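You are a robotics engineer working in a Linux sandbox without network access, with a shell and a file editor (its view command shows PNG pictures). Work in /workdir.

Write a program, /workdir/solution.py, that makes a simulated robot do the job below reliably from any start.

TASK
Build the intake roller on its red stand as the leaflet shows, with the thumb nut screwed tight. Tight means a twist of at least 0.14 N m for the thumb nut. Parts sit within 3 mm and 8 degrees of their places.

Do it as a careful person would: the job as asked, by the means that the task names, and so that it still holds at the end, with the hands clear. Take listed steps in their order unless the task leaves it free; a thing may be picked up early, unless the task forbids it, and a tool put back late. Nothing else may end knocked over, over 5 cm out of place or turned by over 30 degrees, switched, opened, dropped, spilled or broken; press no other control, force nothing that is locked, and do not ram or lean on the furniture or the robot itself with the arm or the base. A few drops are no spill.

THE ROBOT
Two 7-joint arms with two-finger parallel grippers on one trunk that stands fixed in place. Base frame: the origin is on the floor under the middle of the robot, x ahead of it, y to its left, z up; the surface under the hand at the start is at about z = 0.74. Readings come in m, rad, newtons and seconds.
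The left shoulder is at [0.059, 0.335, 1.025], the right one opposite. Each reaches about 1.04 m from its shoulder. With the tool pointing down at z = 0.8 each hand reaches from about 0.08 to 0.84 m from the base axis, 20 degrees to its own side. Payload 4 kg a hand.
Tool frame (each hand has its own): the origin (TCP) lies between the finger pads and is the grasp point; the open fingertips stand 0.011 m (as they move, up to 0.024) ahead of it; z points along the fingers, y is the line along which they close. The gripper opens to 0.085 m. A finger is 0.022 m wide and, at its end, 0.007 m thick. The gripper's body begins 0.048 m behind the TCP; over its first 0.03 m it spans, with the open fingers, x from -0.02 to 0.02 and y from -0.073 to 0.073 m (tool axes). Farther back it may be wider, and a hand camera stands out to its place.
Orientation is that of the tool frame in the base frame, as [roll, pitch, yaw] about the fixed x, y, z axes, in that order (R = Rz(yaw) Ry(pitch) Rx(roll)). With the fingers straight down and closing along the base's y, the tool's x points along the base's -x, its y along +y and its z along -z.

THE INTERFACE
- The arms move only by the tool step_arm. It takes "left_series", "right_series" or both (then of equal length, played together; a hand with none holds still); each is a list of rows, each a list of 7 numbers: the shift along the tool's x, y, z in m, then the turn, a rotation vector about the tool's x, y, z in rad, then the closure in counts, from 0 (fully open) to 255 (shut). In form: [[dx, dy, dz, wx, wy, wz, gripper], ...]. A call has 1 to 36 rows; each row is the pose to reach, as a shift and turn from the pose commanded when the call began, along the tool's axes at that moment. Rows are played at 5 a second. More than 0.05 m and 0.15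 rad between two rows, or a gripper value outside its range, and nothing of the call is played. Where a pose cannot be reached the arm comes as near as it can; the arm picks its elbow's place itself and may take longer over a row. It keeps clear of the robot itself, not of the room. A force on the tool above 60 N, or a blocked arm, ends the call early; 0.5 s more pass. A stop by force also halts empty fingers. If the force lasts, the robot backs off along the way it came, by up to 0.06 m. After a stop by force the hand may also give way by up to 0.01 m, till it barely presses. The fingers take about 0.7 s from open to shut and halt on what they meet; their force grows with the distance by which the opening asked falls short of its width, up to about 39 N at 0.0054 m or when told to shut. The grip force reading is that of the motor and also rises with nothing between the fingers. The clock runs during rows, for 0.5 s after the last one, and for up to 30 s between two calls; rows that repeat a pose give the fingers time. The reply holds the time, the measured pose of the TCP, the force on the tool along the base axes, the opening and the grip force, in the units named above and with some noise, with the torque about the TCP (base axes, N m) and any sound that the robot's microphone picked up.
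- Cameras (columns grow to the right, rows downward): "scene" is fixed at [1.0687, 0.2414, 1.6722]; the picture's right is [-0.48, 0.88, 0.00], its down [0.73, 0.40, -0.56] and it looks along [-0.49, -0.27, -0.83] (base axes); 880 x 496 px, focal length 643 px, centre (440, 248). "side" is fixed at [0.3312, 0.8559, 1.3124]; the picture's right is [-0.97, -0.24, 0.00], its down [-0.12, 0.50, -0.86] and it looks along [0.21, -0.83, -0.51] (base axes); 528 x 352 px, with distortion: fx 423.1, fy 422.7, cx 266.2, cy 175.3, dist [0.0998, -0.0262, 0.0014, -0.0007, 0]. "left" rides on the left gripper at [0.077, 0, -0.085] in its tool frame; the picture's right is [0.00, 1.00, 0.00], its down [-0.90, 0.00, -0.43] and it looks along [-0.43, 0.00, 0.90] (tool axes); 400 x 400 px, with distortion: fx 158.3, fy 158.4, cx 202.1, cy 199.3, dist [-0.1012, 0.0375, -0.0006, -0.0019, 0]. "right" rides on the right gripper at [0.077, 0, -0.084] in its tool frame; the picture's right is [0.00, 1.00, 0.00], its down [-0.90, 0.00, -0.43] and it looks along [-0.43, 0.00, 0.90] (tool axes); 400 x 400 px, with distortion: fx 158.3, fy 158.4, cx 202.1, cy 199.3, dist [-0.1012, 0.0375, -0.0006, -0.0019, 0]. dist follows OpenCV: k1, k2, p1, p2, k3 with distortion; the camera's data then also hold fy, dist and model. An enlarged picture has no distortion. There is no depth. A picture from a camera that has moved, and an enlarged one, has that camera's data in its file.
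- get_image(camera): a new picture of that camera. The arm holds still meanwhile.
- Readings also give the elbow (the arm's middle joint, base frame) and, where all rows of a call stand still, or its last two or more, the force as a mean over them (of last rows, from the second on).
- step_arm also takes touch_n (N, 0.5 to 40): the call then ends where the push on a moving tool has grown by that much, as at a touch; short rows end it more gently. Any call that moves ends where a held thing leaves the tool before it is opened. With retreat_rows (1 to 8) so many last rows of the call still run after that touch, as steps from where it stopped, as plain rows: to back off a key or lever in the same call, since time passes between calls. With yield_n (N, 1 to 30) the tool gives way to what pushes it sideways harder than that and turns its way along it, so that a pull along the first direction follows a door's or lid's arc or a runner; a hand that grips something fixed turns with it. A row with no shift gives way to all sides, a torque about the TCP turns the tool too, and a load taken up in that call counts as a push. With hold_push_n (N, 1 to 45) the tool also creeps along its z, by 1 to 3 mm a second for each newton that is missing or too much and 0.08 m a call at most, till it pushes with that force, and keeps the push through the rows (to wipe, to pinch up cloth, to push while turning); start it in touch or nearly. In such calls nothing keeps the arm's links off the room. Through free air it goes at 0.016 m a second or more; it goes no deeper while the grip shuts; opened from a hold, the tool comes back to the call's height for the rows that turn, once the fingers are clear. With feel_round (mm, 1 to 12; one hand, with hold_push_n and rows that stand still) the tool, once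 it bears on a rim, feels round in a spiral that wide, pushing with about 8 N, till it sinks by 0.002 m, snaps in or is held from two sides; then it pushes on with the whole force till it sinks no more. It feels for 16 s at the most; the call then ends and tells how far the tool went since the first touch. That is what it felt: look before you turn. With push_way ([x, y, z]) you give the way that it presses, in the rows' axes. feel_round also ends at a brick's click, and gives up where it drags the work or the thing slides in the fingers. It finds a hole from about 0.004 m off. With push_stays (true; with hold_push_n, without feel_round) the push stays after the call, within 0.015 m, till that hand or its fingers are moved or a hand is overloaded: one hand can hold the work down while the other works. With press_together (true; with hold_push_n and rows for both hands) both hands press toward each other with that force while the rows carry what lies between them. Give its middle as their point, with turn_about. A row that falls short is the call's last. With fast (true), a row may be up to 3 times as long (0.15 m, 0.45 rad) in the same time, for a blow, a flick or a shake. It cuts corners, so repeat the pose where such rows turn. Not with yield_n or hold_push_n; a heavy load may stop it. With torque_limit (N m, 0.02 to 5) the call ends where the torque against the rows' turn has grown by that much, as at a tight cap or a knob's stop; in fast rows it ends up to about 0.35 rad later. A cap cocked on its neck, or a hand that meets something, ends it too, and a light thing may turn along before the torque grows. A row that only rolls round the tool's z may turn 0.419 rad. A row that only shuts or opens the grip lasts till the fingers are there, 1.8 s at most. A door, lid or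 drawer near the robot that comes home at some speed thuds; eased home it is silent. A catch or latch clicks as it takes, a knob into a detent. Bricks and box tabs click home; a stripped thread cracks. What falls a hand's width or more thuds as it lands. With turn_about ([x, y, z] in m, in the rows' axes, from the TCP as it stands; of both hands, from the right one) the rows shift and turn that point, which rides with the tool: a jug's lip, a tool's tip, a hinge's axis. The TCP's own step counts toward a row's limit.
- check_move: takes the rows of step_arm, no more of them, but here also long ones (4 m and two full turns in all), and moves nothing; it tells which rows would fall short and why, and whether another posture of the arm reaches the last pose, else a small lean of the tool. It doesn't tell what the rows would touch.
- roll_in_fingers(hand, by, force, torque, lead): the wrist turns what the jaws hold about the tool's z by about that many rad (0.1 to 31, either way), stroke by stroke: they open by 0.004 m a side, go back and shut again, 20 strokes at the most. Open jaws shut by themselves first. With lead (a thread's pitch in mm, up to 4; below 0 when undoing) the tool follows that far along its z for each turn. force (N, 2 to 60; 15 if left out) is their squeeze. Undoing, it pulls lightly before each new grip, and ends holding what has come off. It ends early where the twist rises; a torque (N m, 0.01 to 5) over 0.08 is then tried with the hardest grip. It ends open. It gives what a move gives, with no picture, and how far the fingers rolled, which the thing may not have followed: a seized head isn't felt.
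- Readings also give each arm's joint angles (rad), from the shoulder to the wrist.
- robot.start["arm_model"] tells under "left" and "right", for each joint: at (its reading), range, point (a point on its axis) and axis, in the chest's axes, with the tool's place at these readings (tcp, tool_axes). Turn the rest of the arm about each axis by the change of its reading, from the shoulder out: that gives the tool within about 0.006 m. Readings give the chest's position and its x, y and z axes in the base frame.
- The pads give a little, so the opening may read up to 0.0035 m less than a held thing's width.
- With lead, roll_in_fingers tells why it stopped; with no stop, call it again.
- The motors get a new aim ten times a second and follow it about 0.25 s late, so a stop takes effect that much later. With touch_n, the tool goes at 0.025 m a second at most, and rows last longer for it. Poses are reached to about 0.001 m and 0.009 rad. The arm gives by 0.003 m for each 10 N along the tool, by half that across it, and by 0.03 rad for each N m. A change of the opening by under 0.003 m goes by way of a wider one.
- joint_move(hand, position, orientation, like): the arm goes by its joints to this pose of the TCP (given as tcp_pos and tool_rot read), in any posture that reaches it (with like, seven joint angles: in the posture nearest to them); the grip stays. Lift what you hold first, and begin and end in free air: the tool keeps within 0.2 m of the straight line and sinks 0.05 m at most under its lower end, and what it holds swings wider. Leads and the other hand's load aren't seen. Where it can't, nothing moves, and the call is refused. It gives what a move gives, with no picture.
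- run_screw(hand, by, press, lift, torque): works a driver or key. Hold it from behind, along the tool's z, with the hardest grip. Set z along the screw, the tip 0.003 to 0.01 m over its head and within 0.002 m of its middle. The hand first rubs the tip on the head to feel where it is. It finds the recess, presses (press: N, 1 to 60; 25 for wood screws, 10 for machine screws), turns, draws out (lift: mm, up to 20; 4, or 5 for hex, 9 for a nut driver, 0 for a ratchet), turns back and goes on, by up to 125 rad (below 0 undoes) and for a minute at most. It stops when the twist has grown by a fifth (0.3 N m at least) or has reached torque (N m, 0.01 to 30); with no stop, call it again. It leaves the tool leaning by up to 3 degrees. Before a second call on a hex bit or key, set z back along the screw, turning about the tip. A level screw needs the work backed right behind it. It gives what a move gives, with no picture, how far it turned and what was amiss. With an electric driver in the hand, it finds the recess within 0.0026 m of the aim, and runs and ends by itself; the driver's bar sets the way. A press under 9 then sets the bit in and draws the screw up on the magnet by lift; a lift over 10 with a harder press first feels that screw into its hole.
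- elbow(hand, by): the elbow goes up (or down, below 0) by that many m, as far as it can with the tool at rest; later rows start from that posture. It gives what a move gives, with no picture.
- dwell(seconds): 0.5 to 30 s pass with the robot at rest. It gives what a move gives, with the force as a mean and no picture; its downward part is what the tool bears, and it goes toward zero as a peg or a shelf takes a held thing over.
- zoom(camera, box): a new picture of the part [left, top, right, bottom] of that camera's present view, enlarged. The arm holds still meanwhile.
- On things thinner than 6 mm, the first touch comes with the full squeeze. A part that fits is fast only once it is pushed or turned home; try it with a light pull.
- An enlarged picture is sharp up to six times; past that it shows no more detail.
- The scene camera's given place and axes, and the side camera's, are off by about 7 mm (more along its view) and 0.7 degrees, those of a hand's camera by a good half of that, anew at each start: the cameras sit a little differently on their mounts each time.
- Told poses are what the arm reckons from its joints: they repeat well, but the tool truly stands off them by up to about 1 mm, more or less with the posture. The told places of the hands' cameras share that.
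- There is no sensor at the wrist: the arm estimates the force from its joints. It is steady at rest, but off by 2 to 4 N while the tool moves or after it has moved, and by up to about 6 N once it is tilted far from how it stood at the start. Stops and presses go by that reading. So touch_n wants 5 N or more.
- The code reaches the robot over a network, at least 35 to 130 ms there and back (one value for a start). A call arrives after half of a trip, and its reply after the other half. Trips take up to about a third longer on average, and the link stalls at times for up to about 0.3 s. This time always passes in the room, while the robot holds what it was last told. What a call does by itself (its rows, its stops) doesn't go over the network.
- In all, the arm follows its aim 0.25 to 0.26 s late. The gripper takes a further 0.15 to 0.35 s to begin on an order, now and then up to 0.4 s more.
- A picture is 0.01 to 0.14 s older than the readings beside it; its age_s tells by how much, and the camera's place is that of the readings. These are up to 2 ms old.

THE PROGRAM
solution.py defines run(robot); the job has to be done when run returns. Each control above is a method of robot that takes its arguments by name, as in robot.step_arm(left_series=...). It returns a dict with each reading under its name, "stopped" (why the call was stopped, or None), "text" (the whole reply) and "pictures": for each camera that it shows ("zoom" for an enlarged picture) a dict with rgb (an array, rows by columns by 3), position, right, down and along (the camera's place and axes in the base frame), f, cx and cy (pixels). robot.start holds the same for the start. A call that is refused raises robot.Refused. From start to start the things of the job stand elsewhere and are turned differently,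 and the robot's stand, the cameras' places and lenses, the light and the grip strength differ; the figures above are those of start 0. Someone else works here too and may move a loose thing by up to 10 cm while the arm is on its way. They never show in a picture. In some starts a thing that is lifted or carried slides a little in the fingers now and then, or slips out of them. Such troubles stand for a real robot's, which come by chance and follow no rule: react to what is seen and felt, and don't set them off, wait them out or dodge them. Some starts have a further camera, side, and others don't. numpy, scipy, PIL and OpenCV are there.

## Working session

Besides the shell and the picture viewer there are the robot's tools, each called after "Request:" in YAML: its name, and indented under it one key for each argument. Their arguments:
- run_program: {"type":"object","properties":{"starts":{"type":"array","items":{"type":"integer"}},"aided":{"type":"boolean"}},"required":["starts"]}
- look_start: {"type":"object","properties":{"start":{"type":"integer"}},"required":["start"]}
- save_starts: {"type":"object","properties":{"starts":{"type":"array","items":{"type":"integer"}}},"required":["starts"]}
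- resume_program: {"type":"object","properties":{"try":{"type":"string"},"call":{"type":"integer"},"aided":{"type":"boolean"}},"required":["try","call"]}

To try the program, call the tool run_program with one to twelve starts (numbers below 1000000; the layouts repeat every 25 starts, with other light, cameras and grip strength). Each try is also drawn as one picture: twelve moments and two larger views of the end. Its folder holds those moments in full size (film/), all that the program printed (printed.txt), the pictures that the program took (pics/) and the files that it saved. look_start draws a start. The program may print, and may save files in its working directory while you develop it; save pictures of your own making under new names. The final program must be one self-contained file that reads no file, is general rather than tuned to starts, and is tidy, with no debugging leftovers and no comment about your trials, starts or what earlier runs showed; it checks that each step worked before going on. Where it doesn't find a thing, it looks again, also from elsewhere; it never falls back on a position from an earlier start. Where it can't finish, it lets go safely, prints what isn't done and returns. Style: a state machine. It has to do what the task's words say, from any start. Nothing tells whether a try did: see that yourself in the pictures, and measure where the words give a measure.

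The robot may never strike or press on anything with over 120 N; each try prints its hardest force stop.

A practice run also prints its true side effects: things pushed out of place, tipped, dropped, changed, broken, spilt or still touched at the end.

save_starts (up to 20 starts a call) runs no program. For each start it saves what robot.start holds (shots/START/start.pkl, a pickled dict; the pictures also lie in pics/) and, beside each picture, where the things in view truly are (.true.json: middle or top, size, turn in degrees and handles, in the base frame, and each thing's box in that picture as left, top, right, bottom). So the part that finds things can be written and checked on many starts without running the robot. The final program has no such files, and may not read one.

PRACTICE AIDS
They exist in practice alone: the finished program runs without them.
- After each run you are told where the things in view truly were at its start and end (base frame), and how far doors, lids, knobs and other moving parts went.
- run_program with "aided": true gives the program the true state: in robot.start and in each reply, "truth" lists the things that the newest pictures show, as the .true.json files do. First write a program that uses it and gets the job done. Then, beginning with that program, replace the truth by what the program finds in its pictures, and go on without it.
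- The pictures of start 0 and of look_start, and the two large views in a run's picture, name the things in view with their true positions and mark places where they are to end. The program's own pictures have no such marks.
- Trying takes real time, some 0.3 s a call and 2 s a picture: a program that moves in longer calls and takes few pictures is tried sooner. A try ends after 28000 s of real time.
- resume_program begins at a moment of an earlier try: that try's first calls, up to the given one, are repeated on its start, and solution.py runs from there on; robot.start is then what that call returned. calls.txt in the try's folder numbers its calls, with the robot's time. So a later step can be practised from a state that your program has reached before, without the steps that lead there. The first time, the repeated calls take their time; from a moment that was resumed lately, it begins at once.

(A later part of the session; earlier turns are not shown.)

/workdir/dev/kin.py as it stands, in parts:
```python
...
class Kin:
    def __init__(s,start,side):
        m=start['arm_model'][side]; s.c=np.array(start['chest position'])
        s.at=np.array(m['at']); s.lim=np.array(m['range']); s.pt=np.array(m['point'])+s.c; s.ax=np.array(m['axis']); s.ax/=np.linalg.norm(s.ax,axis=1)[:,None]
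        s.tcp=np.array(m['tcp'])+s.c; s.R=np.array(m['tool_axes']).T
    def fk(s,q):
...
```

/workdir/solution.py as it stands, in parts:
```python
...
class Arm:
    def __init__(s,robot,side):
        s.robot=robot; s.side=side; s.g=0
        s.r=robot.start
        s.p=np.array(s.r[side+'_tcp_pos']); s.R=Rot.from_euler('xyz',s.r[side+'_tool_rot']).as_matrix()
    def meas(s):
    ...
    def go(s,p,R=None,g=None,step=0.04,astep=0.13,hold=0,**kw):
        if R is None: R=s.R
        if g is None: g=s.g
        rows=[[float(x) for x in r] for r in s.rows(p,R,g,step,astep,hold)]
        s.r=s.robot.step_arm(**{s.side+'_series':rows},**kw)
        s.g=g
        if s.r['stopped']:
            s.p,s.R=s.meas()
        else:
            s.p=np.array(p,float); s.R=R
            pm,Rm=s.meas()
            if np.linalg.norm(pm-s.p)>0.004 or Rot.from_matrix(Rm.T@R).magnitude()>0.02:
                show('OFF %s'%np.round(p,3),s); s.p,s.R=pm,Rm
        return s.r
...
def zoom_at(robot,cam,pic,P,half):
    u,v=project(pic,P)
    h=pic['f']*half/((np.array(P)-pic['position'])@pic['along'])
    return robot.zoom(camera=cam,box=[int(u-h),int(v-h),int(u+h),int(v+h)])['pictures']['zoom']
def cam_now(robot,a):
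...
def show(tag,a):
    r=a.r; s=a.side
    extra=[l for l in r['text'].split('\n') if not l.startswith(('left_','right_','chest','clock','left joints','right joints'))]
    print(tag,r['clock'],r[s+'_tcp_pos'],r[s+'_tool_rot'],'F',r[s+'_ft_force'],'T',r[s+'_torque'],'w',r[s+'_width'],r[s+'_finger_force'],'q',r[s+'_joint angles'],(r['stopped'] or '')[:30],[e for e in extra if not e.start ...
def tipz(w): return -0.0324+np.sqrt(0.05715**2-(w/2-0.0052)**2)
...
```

```bash
cd /workdir; mkdir -p src
cat > src/10_base.py <<'E'
"""Builds the intake roller on its stand, in the leaflet's order, and screws the thumb nut tight.

Things are found in the hand cameras by colour and then measured by fitting their edges.
A part is gripped with the hand leaning back, so that the shaft passes the hand and the part
can be guided all the way down to its seat. The job itself is the state machine `Job`.
"""
import itertools
from dataclasses import dataclass

import cv2
import numpy as np
from scipy.ndimage import map_coordinates
from scipy.optimize import least_squares
from scipy.spatial.transform import Rotation

# ---------------------------------------------------------------------------- geometry

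X, Y, Z = np.eye(3)
DEG = np.pi / 180
FINGERS_DOWN = np.diag([1.0, -1.0, -1.0])


def turn(vector):
    return Rotation.from_rotvec(vector).as_matrix()


def turn_of(matrix):
    return Rotation.from_matrix(matrix).as_rotvec()


def unit(vector):
    return vector / np.maximum(np.linalg.norm(vector, axis=-1, keepdims=True), 1e-12)


def pose(place=(0, 0, 0), axes=np.eye(3)):
    result = np.eye(4)
    result[:3, :3], result[:3, 3] = axes, place
    return result


def inverse(frame):
    return pose(-frame[:3, :3].T @ frame[:3, 3], frame[:3, :3].T)


def shifted(frame, by):
    return pose(frame[:3, 3] + by, frame[:3, :3])


def carry(frame, points):
    """Points given in a frame, expressed in that frame's parent."""
    return np.asarray(points) @ frame[:3, :3].T + frame[:3, 3]


def spin(angle):
    return pose(axes=turn(angle * Z))


def axes_along(axis, hint=X):
    """Axes whose z is `axis` and whose x is as near to `hint` as can be."""
    across = np.cross(axis, hint)
    if np.linalg.norm(across) < 0.03:
        across = np.cross(axis, X if abs(axis[0]) < 0.7 else Y)
    across = unit(across)
    return np.column_stack([np.cross(across, axis), across, axis])


def lean_of(frame):
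    return np.arccos(np.clip(frame[2, 2], -1, 1))


def apart(a, b):
    """Distance and angle between two poses."""
    return np.linalg.norm(a[:3, 3] - b[:3, 3]), np.linalg.norm(turn_of(a[:3, :3].T @ b[:3, :3]))


def aim(heading, tilt, roll=0.0):
    """Tool axes: camera side towards `heading`, fingers raised that way by `tilt` from down."""
    return turn(heading * Z) @ turn(roll * X) @ turn(-tilt * Y) @ FINGERS_DOWN


def circle(radius, height, count, start=0.0):
    angle = start + np.arange(count) * 2 * np.pi / count
    return np.column_stack([radius * np.cos(angle), radius * np.sin(angle), np.full(count, height)])


# ---------------------------------------------------------------------------- the kit

@dataclass(frozen=True)
class Kind:
    """A part's frame is at its middle, z along its bore, x through a corner of its hexagon."""
    name: str
    radius: float
    height: float
    hexagonal: bool
    reversible: bool = True


SHAFT = Kind("shaft", 0.0074, 0.220, True, False)
BEARING = Kind("ball bearing", 0.0143, 0.009, True)
PULLEY = Kind("toothed pulley", 0.021, 0.018, True)
GREEN = Kind("green wheel", 0.0254, 0.020, True)
ORANGE = Kind("orange wheel", 0.0254, 0.020, True)
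SHORT = Kind("short spacer", 0.0103, 0.013, False)
LONG = Kind("long spacer", 0.0103, 0.030, False)
NUT = Kind("thumb nut", 0.0125, 0.020, False, False)
HUB = Kind("stand", 0.018, 0.0, True, False)
LEAFLET_ORDER = (SHAFT, BEARING, PULLEY, GREEN, SHORT, ORANGE, LONG, ORANGE, SHORT, GREEN,
                 BEARING, NUT)

FLATS = 0.0127                          # the shaft's width across flats
COLLAR_RADIUS, COLLAR_FOOT, COLLAR_TOP = 0.0125, -0.088, -0.078     # in the shaft's frame
SHOULDER, STUD_TIP = 0.096, 0.110
STAND_RADIUS = 0.060
BOARD_BELOW_HUB, TABLE_BELOW_HUB = 0.030, 0.039
TABLE_GUESS = 0.74


@dataclass(eq=False)
class Thing:
    kind: Kind
    pose: np.ndarray
    measured: bool = False

    @property
    def place(self):
        return self.pose[:3, 3]


class Trouble(Exception):
    """A step did not work out."""


E
cat > src/20_arm.py <<'E'
# ---------------------------------------------------------------------------- arms

OPEN_WIDTH, WIDTH_PER_COUNT = 0.0852, 0.000334
PAD_HALF, PAD_LENGTH = 0.011, 0.0375
ROW_SHIFT, ROW_TURN, ROWS_PER_CALL = 0.04, 0.13, 36


def fingertip(width):
    """How far the fingertips stand ahead of the TCP at an opening."""
    return np.sqrt(0.05715 ** 2 - (width / 2 - 0.0052) ** 2) - 0.0324


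def hand_shape(width):
    """Balls (x, y, z, radius) in the tool frame that cover the hand and wrist."""
    tip, gap = fingertip(width), width / 2
    balls = [(x, gap + y, tip - back, 0.0) for x in (-PAD_HALF, 0, PAD_HALF)
             for y, back in ((0, 0), (0.007, 0), (0.013, 0.006), (0, 0.01), (0.013, 0.017),
                             (0, 0.02), (0.013, 0.028), (0, 0.03))]
    knuckle, heel = (gap + 0.005, tip - 0.042), (gap + 0.024, tip - 0.048)
    crank = (0.054 + 0.11 * width, -0.064 - 0.26 * width)
    for a, b, x in ((knuckle, (0.013, -0.077), 0.013), (heel, crank, 0.008)):
        balls += [(side * x, y, z, 0.007) for side in (-1, 1) for y, z in np.linspace(a, b, 5)]
    balls += [(0, 0.02, -0.085, 0.021), (-0.042, 0.014, -0.09, 0.014), (-0.042, 0.014, -0.11, 0.014),
              (0.068, 0.028, -0.153, 0.022)]
    balls += [(x, -y, z, radius) for x, y, z, radius in balls]
    balls += [(0, 0, -0.068, 0.021), (0, 0, -0.125, 0.041), (0.082, 0, -0.098, 0.02),
              (0.055, 0, -0.113, 0.009), (0.068, 0, -0.153, 0.022)]
    balls += [(0, 0, z, 0.049) for z in np.linspace(-0.16, -0.31, 6)]
    return np.array(balls)


def part_shape(kind, hold):
    """Balls in the tool frame that cover a part held at `hold`."""
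    if kind is SHAFT:
        heights = np.linspace(-0.104, 0.104, 22)
        radii = np.where(abs(heights - (COLLAR_FOOT + COLLAR_TOP) / 2) < 0.006, 0.013, 0.0075)
        return np.column_stack([carry(hold, heights[:, None] * Z), radii])
    rims = np.vstack([circle(kind.radius, end * kind.height / 2, 12) for end in (-1, 1)])
    return np.column_stack([carry(hold, rims), np.zeros(len(rims))])


class Linkage:
    """One arm's kinematics, for many postures at a time."""

    def __init__(self, model, chest):
        self.zero, self.limits = np.array(model["at"]), np.array(model["range"])
        self.points, self.axes = carry(chest, model["point"]), unit(model["axis"] @ chest[:3, :3].T)
        self.tool = chest @ pose(model["tcp"], np.array(model["tool_axes"]).T)

    def forward(self, joints):
        axes, place = np.tile(np.eye(3), (len(joints), 1, 1)), np.zeros((len(joints), 3))
        points, hinges = [], []
        for point, axis, angle in zip(self.points, self.axes, (joints - self.zero).T):
            points.append(axes @ point + place)
            hinges.append(axes @ axis)
            axes = axes @ turn(angle[:, None] * axis)
            place = points[-1] - axes @ point
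        return (axes @ self.tool[:3, 3] + place, axes @ self.tool[:3, :3],
                np.stack(points, 1), np.stack(hinges, 1))

    def follow(self, joints, paths):
        """Tracks paths (path, step, 4, 4) from a posture. Returns the last postures, each path's
        least distance from a joint's end (below 0: out of reach) and the joints' places."""
        joints = np.tile(joints, (len(paths), 1))
        slack, places = np.full(len(paths), np.inf), []
        for goal in np.swapaxes(paths, 0, 1):
            for _ in range(10):
                place, axes, points, hinges = self.forward(joints)
                error = np.hstack([goal[:, :3, 3] - place,
                                   0.3 * turn_of(goal[:, :3, :3] @ np.swapaxes(axes, 1, 2))])
                missed = np.linalg.norm(error, axis=1) > 0.0007
                if not (missed & (slack >= 0)).any():
                    break
                rates = np.concatenate([np.cross(hinges, place[:, None] - points), 0.3 * hinges], 2)
                gram = np.swapaxes(rates, 1, 2) @ rates + 1e-4 * np.eye(6)
                step = (rates @ np.linalg.solve(gram, error[..., None]))[..., 0]
                step /= np.maximum(1, abs(step).max(1, keepdims=True) / 0.3)
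                joints = np.clip(joints + step, *self.limits.T)
            room = np.minimum(joints - self.limits[:, 0], self.limits[:, 1] - joints).min(1)
            slack = np.minimum(slack, np.where(missed, -1, room))
            places.append(points)
        return joints, slack, np.stack(places, 1)


class Link:
    """The robot and its newest readings."""

    def __init__(self, robot):
        self.robot, self.readings = robot, dict(robot.start)

    def call(self, control, **arguments):
        try:
            reply = getattr(self.robot, control)(**arguments)
        except self.robot.Refused as refusal:
            raise Trouble(f"{control} was refused: {refusal}") from None
        self.readings.update(reply)
        return reply


class Arm:
    def __init__(self, link, side):
        self.link, self.side, self.sign = link, side, 1 if side == "left" else -1
        start = link.readings
        chest = pose(start["chest position"], np.array(start["chest axes"]).T)
        self.linkage = Linkage(start["arm_model"][side], chest)
        self.goal, self.closure = self.pose, 0
        self.lens = start["pictures"][side]
        self.mount = inverse(self.pose) @ camera_pose(self.lens)
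        self.mount_error = np.eye(4)
        self.home = pose((0.47, 0.42 * self.sign, 1.02), aim(0, 25 * DEG))
        self.home_joints = self.linkage.follow(self.joints, self.line(self.goal, self.home)[None])[0][0]

    def read(self, name):
        return self.link.readings[f"{self.side}_{name}"]

    @property
    def pose(self):
        return pose(self.read("tcp_pos"), Rotation.from_euler("xyz", self.read("tool_rot")).as_matrix())

    @property
    def joints(self):
        return np.array(self.read("joint angles"))

    @property
    def width(self):
        return self.read("width")

    @property
    def camera(self):
        """The camera's pose in the tool frame."""
        return self.mount @ self.mount_error

    def angles(self, frame):
        """Heading, roll and tilt of a tool pose; the heading within the wrist's range."""
        heading, roll, tilt = Rotation.from_matrix(frame[:3, :3] @ FINGERS_DOWN).as_euler("ZXY")
        middle = -35 * DEG * self.sign
        return np.array([(heading - middle + np.pi) % (2 * np.pi) - np.pi + middle, roll, tilt])

    def line(self, a, b, count=None, shift=ROW_SHIFT):
        """Poses on the straight way from a to b, without a."""
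        first, last = self.angles(a), self.angles(b)
        if count is None:
            swing = np.hypot(abs(last - first)[[0, 2]].sum() * abs(np.sin([first[1], last[1]])).max() ** 0.5,
                             np.linalg.norm(last - first))
            count = int(max(np.linalg.norm(b[:3, 3] - a[:3, 3]) / shift, swing / ROW_TURN)) + 1
        path = np.tile(np.eye(4), (count, 1, 1))
        path[:, :3, 3] = np.linspace(a[:3, 3], b[:3, 3], count + 1)[1:]
        angles = np.linspace(first, last, count + 1)[1:]
        path[:, :3, :3] = Rotation.from_euler("ZXY", angles).as_matrix() @ FINGERS_DOWN
        return path

    def set_opening(self, width):
        self.closure = int(np.clip(round((OPEN_WIDTH - width) / WIDTH_PER_COUNT), 0, 255))

    def rows(self, path):
        steps = inverse(self.goal) @ path
        return [[*map(float, step[:3, 3]), *map(float, turn_of(step[:3, :3])), self.closure]
                for step in steps]

    def settle(self, target, reply):
        """Keeps track of the commanded pose after a call; tells whether the call ran through."""
        if f"{self.side} hand out of reach" in reply["text"]:
            self.goal = self.pose
            return False
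        if reply["stopped"]:
            way = unit(target[:3, 3] - self.goal[:3, 3])
            target = shifted(self.goal, way * (way @ (self.pose - self.goal)[:3, 3]))
        distance, angle = apart(target, self.pose)
        self.goal = target if distance < 0.006 and angle < 0.025 else self.pose
        return not reply["stopped"]

    def play(self, path, **guards):
        """Plays poses as rows; tells whether all of them were reached."""
        return play({self: path}, **guards)

    def slide(self, target, shift=ROW_SHIFT, **guards):
        return self.play(self.line(self.goal, target, shift=shift), **guards)

    def grip(self, width):
        self.set_opening(width)
        self.play(self.goal[None])

    def look(self, point, half_size):
        """An enlarged picture of what lies within `half_size` of a point."""
        x, y, depth = carry(inverse(self.pose @ self.camera), point)
        corners = (np.array([x, y]) + half_size * np.array([[-1, 0], [1, 0], [0, -1], [0, 1]])) / depth
        k1, k2 = self.lens.get("dist", (0, 0))[:2]
        square = (corners ** 2).sum(1, keepdims=True)
        pixels = corners * (1 + k1 * square + k2 * square ** 2) * self.lens["f"]
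        pixels += self.lens["cx"], self.lens["cy"]
        size = np.array(self.lens["rgb"].shape[1::-1])
        half = min(np.ptp(pixels, axis=0).max(), size.min()) / 2
        middle = np.clip(pixels.mean(0), half, size - half)
        box = [int(round(edge)) for edge in (*(middle - half), *(middle + half))]
        return View(self.link.call("zoom", camera=self.side, box=box)["pictures"]["zoom"], self)


def play(paths, **guards):
    """Plays one path for each arm, all at the same time; tells whether they ran through."""
    link, length, first = next(iter(paths)).link, max(map(len, paths.values())), 0
    while first < length:
        steps = np.arange(first, min(first + ROWS_PER_CALL, length))
        pieces = {arm: path[np.minimum(steps, len(path) - 1)] for arm, path in paths.items()}
        swing = np.max([[apart(arm.goal, step)[1] for step in piece] for arm, piece in pieces.items()], 0)
        count = int(np.argmax(swing > 2.8)) if (swing > 2.8).any() else len(steps)
        series = {f"{arm.side}_series": arm.rows(piece[:count]) for arm, piece in pieces.items()}
        reply = link.call("step_arm", **series, **guards)
        if not all([arm.settle(piece[count - 1], reply) for arm, piece in pieces.items()]):
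            return False
        first += count
    return True


E
cat > src/30_view.py <<'E'
# ---------------------------------------------------------------------------- pictures

def camera_pose(picture):
    axes = np.column_stack([picture["right"], picture["down"], picture["along"]])
    return pose(picture["position"], Rotation.from_matrix(axes).as_matrix())


class View:
    """An enlarged picture from a hand's camera."""

    def __init__(self, picture, arm):
        self.rgb, self.arm, self.told = picture["rgb"], arm, camera_pose(picture)
        self.focal, self.centre = picture["f"], np.array([picture["cx"], picture["cy"]]) - 0.5

    @property
    def pose(self):
        return self.told @ self.arm.mount_error

    @property
    def tool(self):
        return self.told @ inverse(self.arm.mount)

    def project(self, points):
        local = carry(inverse(self.pose), points)
        return self.centre + self.focal * local[..., :2] / local[..., 2:]

    def on_level(self, pixels, height):
        """Where the rays through pixels meet a level plane."""
        flat = (np.asarray(pixels) - self.centre) / self.focal
        rays = np.concatenate([flat, np.ones_like(flat[..., :1])], -1) @ self.pose[:3, :3].T
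        return self.pose[:3, 3] + rays * (height - self.pose[2, 3]) / rays[..., 2:]


E
cat > src/50_world.py <<'E'
# ---------------------------------------------------------------------------- the bench

def box_distance(points, low, high):
    out = np.maximum(np.array(low) - points, points - np.array(high))
    return np.linalg.norm(np.maximum(out, 0), axis=-1) + np.minimum(out.max(-1), 0)


def rod_distance(points, frame, radius, low, high):
    local = carry(inverse(frame), points)
    flat = np.stack([np.hypot(local[..., 0], local[..., 1]), local[..., 2]], -1)
    return box_distance(flat, (-1, low), (radius, high))


class Bench:
    """What stands where. Board, cradle and leaflet are one set with the stand, and are placed
    from the stand's hub: x towards the leaflet, z up."""

    def __init__(self, hub):
        self.hub = hub
        self.things = []        # loose on the bench
        self.built = []         # kinds that are on the stand

    @property
    def table(self):
        return self.hub[2, 3] - TABLE_BELOW_HUB

    @property
    def shaft(self):
        """The seated shaft's pose."""
        return self.hub @ pose(-COLLAR_FOOT * Z) @ spin(30 * DEG)

    @property
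    def seat(self):
        """Height over the hub of the top of the stack."""
        return COLLAR_TOP - COLLAR_FOOT + sum(kind.height for kind in self.built[1:])

    def off_board(self, points):
        """Level distance from the board's edge, below 0 on the board."""
        return box_distance(carry(inverse(self.hub), points)[..., :2], (-0.115, -0.35), (0.175, 0.35))

    def level(self, point):
        return self.hub[2, 3] - (BOARD_BELOW_HUB if self.off_board(point) < 0 else TABLE_BELOW_HUB)

    def from_ground(self, points):
        local = carry(inverse(self.hub), points)
        board = box_distance(local, (-0.115, -0.35, -1), (0.175, 0.35, -BOARD_BELOW_HUB))
        return np.minimum(board, local[..., 2] + TABLE_BELOW_HUB)

    def from_leaflet(self, points):
        x, y, z = np.moveaxis(carry(inverse(self.hub), points), -1, 0)
        face = 0.5 * (z + TABLE_BELOW_HUB) - 0.866 * (x - 0.192)
        return np.max([face, 0.192 - x, abs(y) - 0.213, z - 0.228], axis=0)

    def from_stand(self, points):
        distances = [rod_distance(points, self.hub, STAND_RADIUS, -1, -0.011),
                     rod_distance(points, self.hub, HUB.radius, -1, 0)]
        low = COLLAR_TOP - COLLAR_FOOT
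        for kind in self.built:
            if kind is SHAFT:
                distances.append(rod_distance(points, self.hub, COLLAR_RADIUS, 0, low))
                distances.append(rod_distance(points, self.shaft, kind.radius, -STUD_TIP, STUD_TIP))
            else:
                distances.append(rod_distance(points, self.hub, kind.radius, low, low + kind.height))
                low += kind.height
        return np.min(distances, axis=0)

    def from_things(self, points, but=None):
        """Distance from everything that stands on the bench."""
        local = carry(inverse(self.hub), points)
        local[..., 1] = abs(local[..., 1])
        distances = [self.from_leaflet(points), self.from_stand(points),
                     box_distance(local, (0.107, 0.043, -1), (0.163, 0.057, -0.012))]
        for thing in self.things:
            if thing is not but:
                kind, doubt = thing.kind, 0.0 if thing.measured else 0.004
                half = kind.height / 2
                distances.append(rod_distance(points, thing.pose, kind.radius, -half, half) - doubt)
                if kind is SHAFT:
                    distances.append(rod_distance(points, thing.pose, COLLAR_RADIUS, COLLAR_FOOT, COLLAR_TOP))
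        return np.min(distances, axis=0)

    def clearance(self, poses, balls, but=None):
        """For each tool pose: how far the balls are from the ground, and from other things."""
        points = balls[:, :3] @ np.swapaxes(poses[:, :3, :3], 1, 2) + poses[:, None, :3, 3]
        return ((self.from_ground(points) - balls[:, 3]).min(1),
                (self.from_things(points, but) - balls[:, 3]).min(1))

    def arm_clearance(self, places):
        """How far the forearm is from the bench and the wrist from the trunk, for joint places."""
        elbow, wrist = places[..., 3, None, :], places[..., 5, None, :]
        forearm = wrist + np.linspace(0, 1, 6)[:, None] * (elbow - wrist)
        room = np.minimum(self.from_ground(forearm), self.from_things(forearm)).min(-1) - 0.06
        return np.minimum(room, wrist[..., 0, 0] - 0.17)


E
cat > src/60_plan.py <<'E'
# ---------------------------------------------------------------------------- planning

HEADINGS = np.arange(-180, 180, 15) * DEG
TRAVEL_MARGIN = 0.012
LEAST_SLACK = 0.03


def effort(arm, bench, poses, then=None):
    """A cost for each pose, reached from the arm's home and followed by a move to its `then`
    pose: low for easy postures, infinite where the arm cannot go."""
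    paths = np.array([arm.line(arm.home, target, 14) for target in poses])
    if then is not None:
        paths = np.concatenate([paths, [arm.line(a, b, 5) for a, b in zip(poses, then)]], 1)
    joints, slack, places = arm.linkage.follow(arm.home_joints, paths)
    room = bench.arm_clearance(places[:, 13:]).min(1)
    cost = 4 * np.maximum(0.6 - slack, 0) + 0.15 * np.linalg.norm(joints - arm.home_joints, axis=1)
    return np.where((slack > LEAST_SLACK) & (room > 0), cost + 15 * np.maximum(0.06 - room, 0), np.inf)


def route(arm, bench, target, balls):
    """A free way for the tool from where it is to `target`, or None."""
    def exits(frame):
        heading = arm.angles(frame)[0]
        back = -0.09 * np.array([np.cos(heading), np.sin(heading), 0])
        over = max(bench.hub[2, 3] + 0.27 - frame[2, 3], 0.03) * Z
        steps = ([], [0.04 * Z], [0.1 * Z], [back], [back + 0.06 * Z], [over], [back / 2 + over],
                 [0.05 * Z, back + over])
        return [[shifted(frame, step) for step in way] for way in steps]

    def path_of(stops):
        return np.concatenate([arm.line(a, b) for a, b in zip(stops, stops[1:])])

    def length(stops):
        return np.linalg.norm(np.diff([stop[:3, 3] for stop in stops], axis=0), axis=1).sum() + 0.03 * len(stops)

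    ends = np.min(bench.clearance(np.array([arm.goal, target]), balls))
    margin = min(TRAVEL_MARGIN, ends - 0.001)
    ways = [[arm.goal, *out, *between, *back[::-1], target]
            for out in exits(arm.goal) for back in exits(target) for between in ([], [arm.home])]
    tried = 0
    for stops in sorted(ways, key=length):
        fine = np.concatenate([arm.line(a, b, 2 * len(arm.line(a, b, shift=0.025)))
                               for a, b in zip(stops, stops[1:])])
        if any(np.min(bench.clearance(fine[part::4], balls)) < margin for part in range(min(4, len(fine)))):
            continue
        path = path_of(stops)
        _, slack, places = arm.linkage.follow(arm.joints, path[None])
        if slack[0] > 0 and bench.arm_clearance(places[0, len(path) // 4:]).min() > -0.01:
            return path
        tried += 1
        if tried > 30:
            break
    return None


def viewpoints(arm, bench, point, distance, tilt, bearing, headings=HEADINGS, but=None):
    """Tool poses, with their costs, from which the camera has a free view of a point that lies
    `bearing` off the tool's z, towards the fingers."""
    seen_at = arm.camera[:3, 3] + distance * np.array([-np.sin(bearing), 0, np.cos(bearing)])
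    poses = np.array([pose(point - aim(heading, tilt) @ seen_at, aim(heading, tilt)) for heading in headings])
    room = np.min(bench.clearance(poses, hand_shape(OPEN_WIDTH)), axis=0)
    sight = np.column_stack([np.linspace(arm.camera[:3, 3], seen_at, 12)[:-3], np.full(9, 0.02)])
    hidden = bench.clearance(poses, sight, but)[1] < 0
    cost = effort(arm, bench, poses) + 2 * hidden
    cost += [0.25 * apart(arm.goal, frame)[1] for frame in poses]
    cost[room < TRAVEL_MARGIN] = np.inf
    return [(cost[i], poses[i]) for i in np.argsort(cost) if np.isfinite(cost[i])]


E
cat > dev/build.py <<'E'
"""python dev/build.py [extra dev files...] : src/*.py (+ extras) -> solution.py"""
import glob,sys
t=''.join(open(f).read() for f in sorted(glob.glob('/workdir/src/*.py')))
t=t.rstrip('\n')+'\n'
open('/workdir/dev/sol.py','w').write(t)
for f in sys.argv[1:]: t+='\n\n'+open(f).read()
open('/workdir/solution.py','w').write(t)
print(t.count('\n'),'lines')
E
cat > dev/collect.py <<'E'
import pickle, time
def truth_things(truth):
    out=[]
    for t in truth:
        k={'ball bearing':BEARING,'toothed pulley':PULLEY,'roller wheel':GREEN,'short spacer':SHORT,'long spacer':LONG,'thumb nut':NUT,'roller shaft':SHAFT}.get(t['name'])
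        if k: out.append((Thing(k,pose(t['centre'],axes_along(-Y) if k is SHAFT else np.eye(3))),t))
    return out
def run(robot):
    link=Link(robot); L,R=Arm(link,'left'),Arm(link,'right')
    log=open('log.txt','w'); data=[]
    known={(t['name'],tuple(t['centre'])):t for t in robot.start['truth']}
    def shot(tag,arm,P,half,info=None):
        v=arm.look(np.array(P),half)
        for t in link.readings.get('truth',[]): known[(t['name'],tuple(t['centre']))]=t
        pic=dict(link.readings['pictures']['zoom'])
        data.append(dict(tag=tag,side=arm.side,pic=pic,info=info,tool=arm.pose,goal=arm.goal,point=np.array(P),mount=arm.mount))
    t0=time.time()
    for x,y in ((0.48,0.16),(0.48,0.48),(0.79,0.48),(0.79,0.16)):
        paths={}
        for a in (L,R):
            A=aim(0,(12 if x<0.6 else 28)*DEG)
            T=pose(np.array([x,y*a.sign,1.15])-A@a.camera[:3,3],A)
            paths[a]=a.line(a.goal,T)
        print('survey',play(paths),[apart(a.goal,a.pose) for a in (L,R)],file=log)
        for a in (L,R): shot('survey',a,[x,y*a.sign,0.745],0.185)
    play({a:a.line(a.goal,a.home) for a in (L,R)})
    st=[t for t in known.values() if t['name']=='roller stand'][0]['centre']
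    bench=Bench(pose((st[0],st[1],0.779)))
    things=truth_things(known.values()); bench.things=[t for t,_ in things]
    def view(tag,a,P,half,dist,tilt,bear,heads=HEADINGS,but=None,info=None):
        for c,T in viewpoints(a,bench,np.array(P),dist,tilt*DEG,bear*DEG,heads,but)[:4]:
            p=route(a,bench,T,hand_shape(OPEN_WIDTH))
            if p is not None:
                ok=a.play(p); print(tag,a.side,ok,'cost %.2f'%c,'head %.0f'%(a.angles(T)[0]/DEG),len(p),np.round(apart(T,a.pose),4),a.joints,'t',link.readings['clock'],round(time.time()-t0),file=log,flush=True)
                shot(tag,a,P,half,info); return a.angles(T)[0]
        print(tag,a.side,'NO VIEW',file=log)
    for a in (L,R):
        s=a.sign
        for h,tilt,bear,dist in ((-100,54,36,0.16),(-10,54,36,0.16),(70,20,30,0.17),(0,0,30,0.2)):
            view('hub',a,bench.hub[:3,3],0.03,dist,tilt,bear,np.array([h,h+15,h-15])*s*DEG)
        for th,t in sorted(things,key=lambda x:abs(x[0].place[1])):
            if th.kind is SHAFT:
                if a is L:
                    view('shaft',a,th.place,0.13,0.3,25,10,but=th,info=t)
                    for dy in (0.08,-0.08): shot('shaft_end',a,th.place+[0,dy,0],0.045,t)
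                continue
            if (th.place[1]>st[1])!=(a is L): continue
            half=max(th.kind.radius,th.kind.height/2)+0.02
            h=view('part',a,th.place,half,0.19,54,26,but=th,info=t)
            if t['tilt']>3 and h is not None:
                view('part',a,th.place,half,0.19,20,30,h+np.array([-90,-60,60,90])*DEG,but=th,info=t)
        a.play(route(a,bench,a.home,hand_shape(OPEN_WIDTH)))
    pickle.dump((data,list(known.values())),open('data.pkl','wb'))
E
cat > dev/fake.py <<'E'
"""Kinematic stand-in for the robot, to test planning offline."""
import pickle,json,glob,sys,numpy as np
from scipy.spatial.transform import Rotation as Rot
class Fake:
    class Refused(Exception): pass
    def __init__(s,start,M):
        s.M=M; s.start=pickle.load(open(f'/workdir/shots/{start}/start.pkl','rb'))
        T={}
        for f in glob.glob(f'/workdir/shots/{start}/pics/*.true.json'):
            for t in json.load(open(f))['things']: T[(t['name'],tuple(t['centre']))]=t
        s.start['truth']=list(T.values())
        l=M.Link(s); s.arms={k:M.Arm(l,k) for k in ('left','right')}
        s.q={k:a.joints for k,a in s.arms.items()}; s.T={k:a.pose for k,a in s.arms.items()}; s.w={k:0.0852 for k in s.arms}; s.clock=0
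    def reply(s,text=''):
        r=dict(stopped=None,text=text,pictures={},clock=round(s.clock,1))
        for k in s.T:
            r[k+'_tcp_pos']=s.T[k][:3,3].copy(); r[k+'_tool_rot']=Rot.from_matrix(s.T[k][:3,:3]).as_euler('xyz'); r[k+'_joint angles']=s.q[k].round(3); r[k+'_width']=s.w[k]
        return r
    def step_arm(s,left_series=None,right_series=None,**kw):
        text=''
        for k,rows in (('left',left_series),('right',right_series)):
            if rows is None: continue
            assert 1<=len(rows)<=36
            P=np.array([s.T[k]]+[s.T[k]@s.M.pose(r[:3],s.M.turn(r[3:6])) for r in rows])
            for a,b in zip(P,P[1:]):
                d,t=s.M.apart(a,b)
                if d>0.05 or t>0.15: raise s.Refused(f'row too long {d} {t}')
            q,sl,_=s.arms[k].linkage.follow(s.q[k],P[None,1:])
            if sl[0]<0: text+=f'{k} hand out of reach'
            s.q[k]=q[0]; s.T[k]=P[-1]; s.w[k]=0.0852-rows[-1][6]*0.000334; n=len(rows)
        s.clock+=0.6+0.2*n
        return s.reply(text)
    def zoom(s,camera,box):
        assert all(0<=b<=400 for b in box),box
        C=s.T[camera]@s.arms[camera].mount; k=400/(box[2]-box[0])
        return dict(stopped=None,text='',pictures={'zoom':dict(rgb=np.zeros((4,4,3),np.uint8),position=C[:3,3],right=C[:3,0],down=C[:3,1],along=C[:3,2],f=158*k,cx=(202-box[0])*k,cy=(199-box[1])*k)})
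E
python3 dev/build.py dev/collect.py; mkdir -p /tmp/w; cd /tmp/w; python3 - <<'E'
import sys,time; sys.path[:0]=['/workdir','/workdir/dev']
import solution as M
from fake import Fake
for s in (2,16,20):
    t=time.time(); M.run(Fake(s,M)); print(s,time.time()-t)
    txt=open('log.txt').read()
    print(txt if s==20 else [l for l in txt.split('\n') if 'True' not in l])
E
```

```text
595 linesTraceback (most recent call last):
  File "<stdin>", line 5, in <module>
  File "/workdir/solution.py", line 594, in run
    a.play(route(a,bench,a.home,hand_shape(OPEN_WIDTH)))
    ~~~~~~^^^^^^^^^^^^^^^^^^^^^^^^^^^^^^^^^^^^^^^^^^^^^^
  File "/workdir/solution.py", line 306, in play
    return play({self: path}, **guards)
  File "/workdir/solution.py", line 332, in play
    link, length, first = next(iter(paths)).link, max(map(len, paths.values())), 0
                                                  ~~~^^^^^^^^^^^^^^^^^^^^^^^^^^
TypeError: object of type 'NoneType' has no len()
```

```bash
cd /tmp/w; cat log.txt | cut -c1-200
```

```text
survey True [(np.float64(5.551115123125783e-17), np.float64(3.2052986310575404e-16)), (np.float64(2.498001805406602e-16), np.float64(5.118184645812238e-16))]
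survey True [(np.float64(1.2412670766236366e-16), np.float64(3.2052986310575404e-16)), (np.float64(4.335559509131367e-16), np.float64(5.118184645812238e-16))]
survey True [(np.float64(1.1102230246251565e-16), np.float64(2.9972275422040724e-16)), (np.float64(5.978733960281817e-16), np.float64(5.131057143717474e-16))]
survey True [(np.float64(2.3714374201337736e-16), np.float64(2.9972275422040724e-16)), (np.float64(6.004449063730082e-16), np.float64(5.131057143717474e-16))]
hub left True cost 1.48 head -100 14 [0. 0.] [-0.311  1.176 -0.602  1.266 -0.443  1.016  2.023] t 19.0 0
hub left True cost 2.41 head -25 11 [0. 0.] [-0.35   1.59  -1.443  2.234 -0.529 -1.424  1.568] t 21.8 0
hub left True cost 1.23 head 55 14 [0. 0.] [ 0.169  1.497 -1.76   1.192 -1.293 -2.004  0.901] t 25.2 0
hub left True cost 0.75 head 15 7 [0. 0.] [ 0.033  1.481 -1.908  1.012 -1.467 -1.904  1.836] t 27.2 0
shaft left True cost 0.67 head -30 7 [0. 0.] [-0.281  1.445 -2.029  1.526 -1.385 -1.704  2.454] t 29.2 0
part left NO VIEW
part left True cost 1.07 head -30 6 [0. 0.] [-0.785  1.997 -1.924  1.853 -0.874 -1.122  2.747] t 31.0 3
part left True cost 0.75 head -30 3 [0. 0.] [-0.951  1.979 -1.941  1.711 -1.108 -1.026  3.053] t 32.2 4
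part left True cost 0.81 head 30 10 [0. 0.] [-0.289  1.608 -1.987  1.034 -0.982 -1.768  2.012] t 34.8 4
part left NO VIEW
part left NO VIEW
```

```bash
cd /tmp/w; python3 - <<'E'
import sys,re,glob; sys.path[:0]=['/workdir','/workdir/dev']
import solution as M, numpy as np
from fake import Fake
f=Fake(1,M)
def swivel(a,q):
    _,_,P,_=a.linkage.forward(np.array([q])); S,E,W=P[0,1],P[0,3],P[0,5]
    n=M.unit(W-S); e=(E-S)-((E-S)@n)*n; up=M.unit(M.Z-n[2]*n); out=np.cross(up,n)*a.sign
    return np.degrees(np.arctan2(e@out,e@up)),E
for k,a in f.arms.items(): print(k,'start',swivel(a,a.joints),'home',a.home_joints.round(2),swivel(a,a.home_joints))
side='right'
for l in open('/workdir/runs/011_start1/log.txt'):
    m=re.match(r'(\d+) pre',l)
    if m: side='left' if 5<=int(m.group(1))<10 else 'right'
    if re.match(r'\d+ pre|hover',l):
        q=eval(re.search(r' q (\[[^]]*\])',l).group(1)); s,E=swivel(f.arms[side],q); print(side,l.split()[0],round(s),E.round(2),end=' | ')
for s in range(25):
    f=Fake(s,M); print([round(swivel(a,a.joints)[0]) for a in f.arms.values()],end=' ')
E
```

```text
left start (np.float64(10.943326567080074), array([0.20291484, 0.35424478, 1.41962122])) home [-0.23  0.03  0.09  2.02 -0.21  0.69  0.46] (np.float64(-0.1659716813355799), array([0.07221207, 0.33837872, 1.44511891]))
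right start (np.float64(30.07751444809498), array([ 0.25534975, -0.40827834,  1.38901671])) home [-0.69  0.05 -0.39  2.   -0.17  0.68  0.42] (np.float64(1.4062023483905572), array([ 0.06992261, -0.34590781,  1.44500201]))
right 0 51 [ 0.4  -0.55  1.14] | right hover 34 [ 0.31 -0.42  1.35] | right 1 56 [ 0.3  -0.66  1.14] | right hover 35 [ 0.32 -0.42  1.35] | right 2 59 [ 0.37 -0.61  1.09] | right hover 35 [ 0.31 -0.42  1.35] | right 3 50 [ 0.42 -0.49  1.18] | right hover 35 [ 0.31 -0.42  1.35] | right 4 52 [ 0.2  -0.7   1.17] | right hover 36 [ 0.32 -0.43  1.34] | left 5 64 [0.29 0.67 1.11] | left hover 41 [0.31 0.47 1.33] | left 6 58 [0.34 0.62 1.13] | left hover 42 [0.31 0.47 1.33] | left 7 75 [0.41 0.56 1.05] | left hover 43 [0.31 0.47 1.33] | left 8 61 [0.34 0.62 1.12] | left hover 43 [0.31 0.47 1.33] | left 9 58 [0.31 0.65 1.13] | left hover 43 [0.31 0.48 1.33] | right 10 31 [ 0.36 -0.48  1.27] | right hover 35 [ 0.38 -0.19  1.26] | [29, 39] [11, 30] [45, 4] [9, 35] [17, 16] [19, 47] [30, 16] [11, 52] [32, 17] [65, 12] [20, 19] [22, 12] [12, 31] [31, 17] [14, 36] [28, 17] [12, 35] [22, 35] [25, 28] [25, 13] [29, 27] [9, 22] [15, 35] [11, -32] [25, 40] 
```

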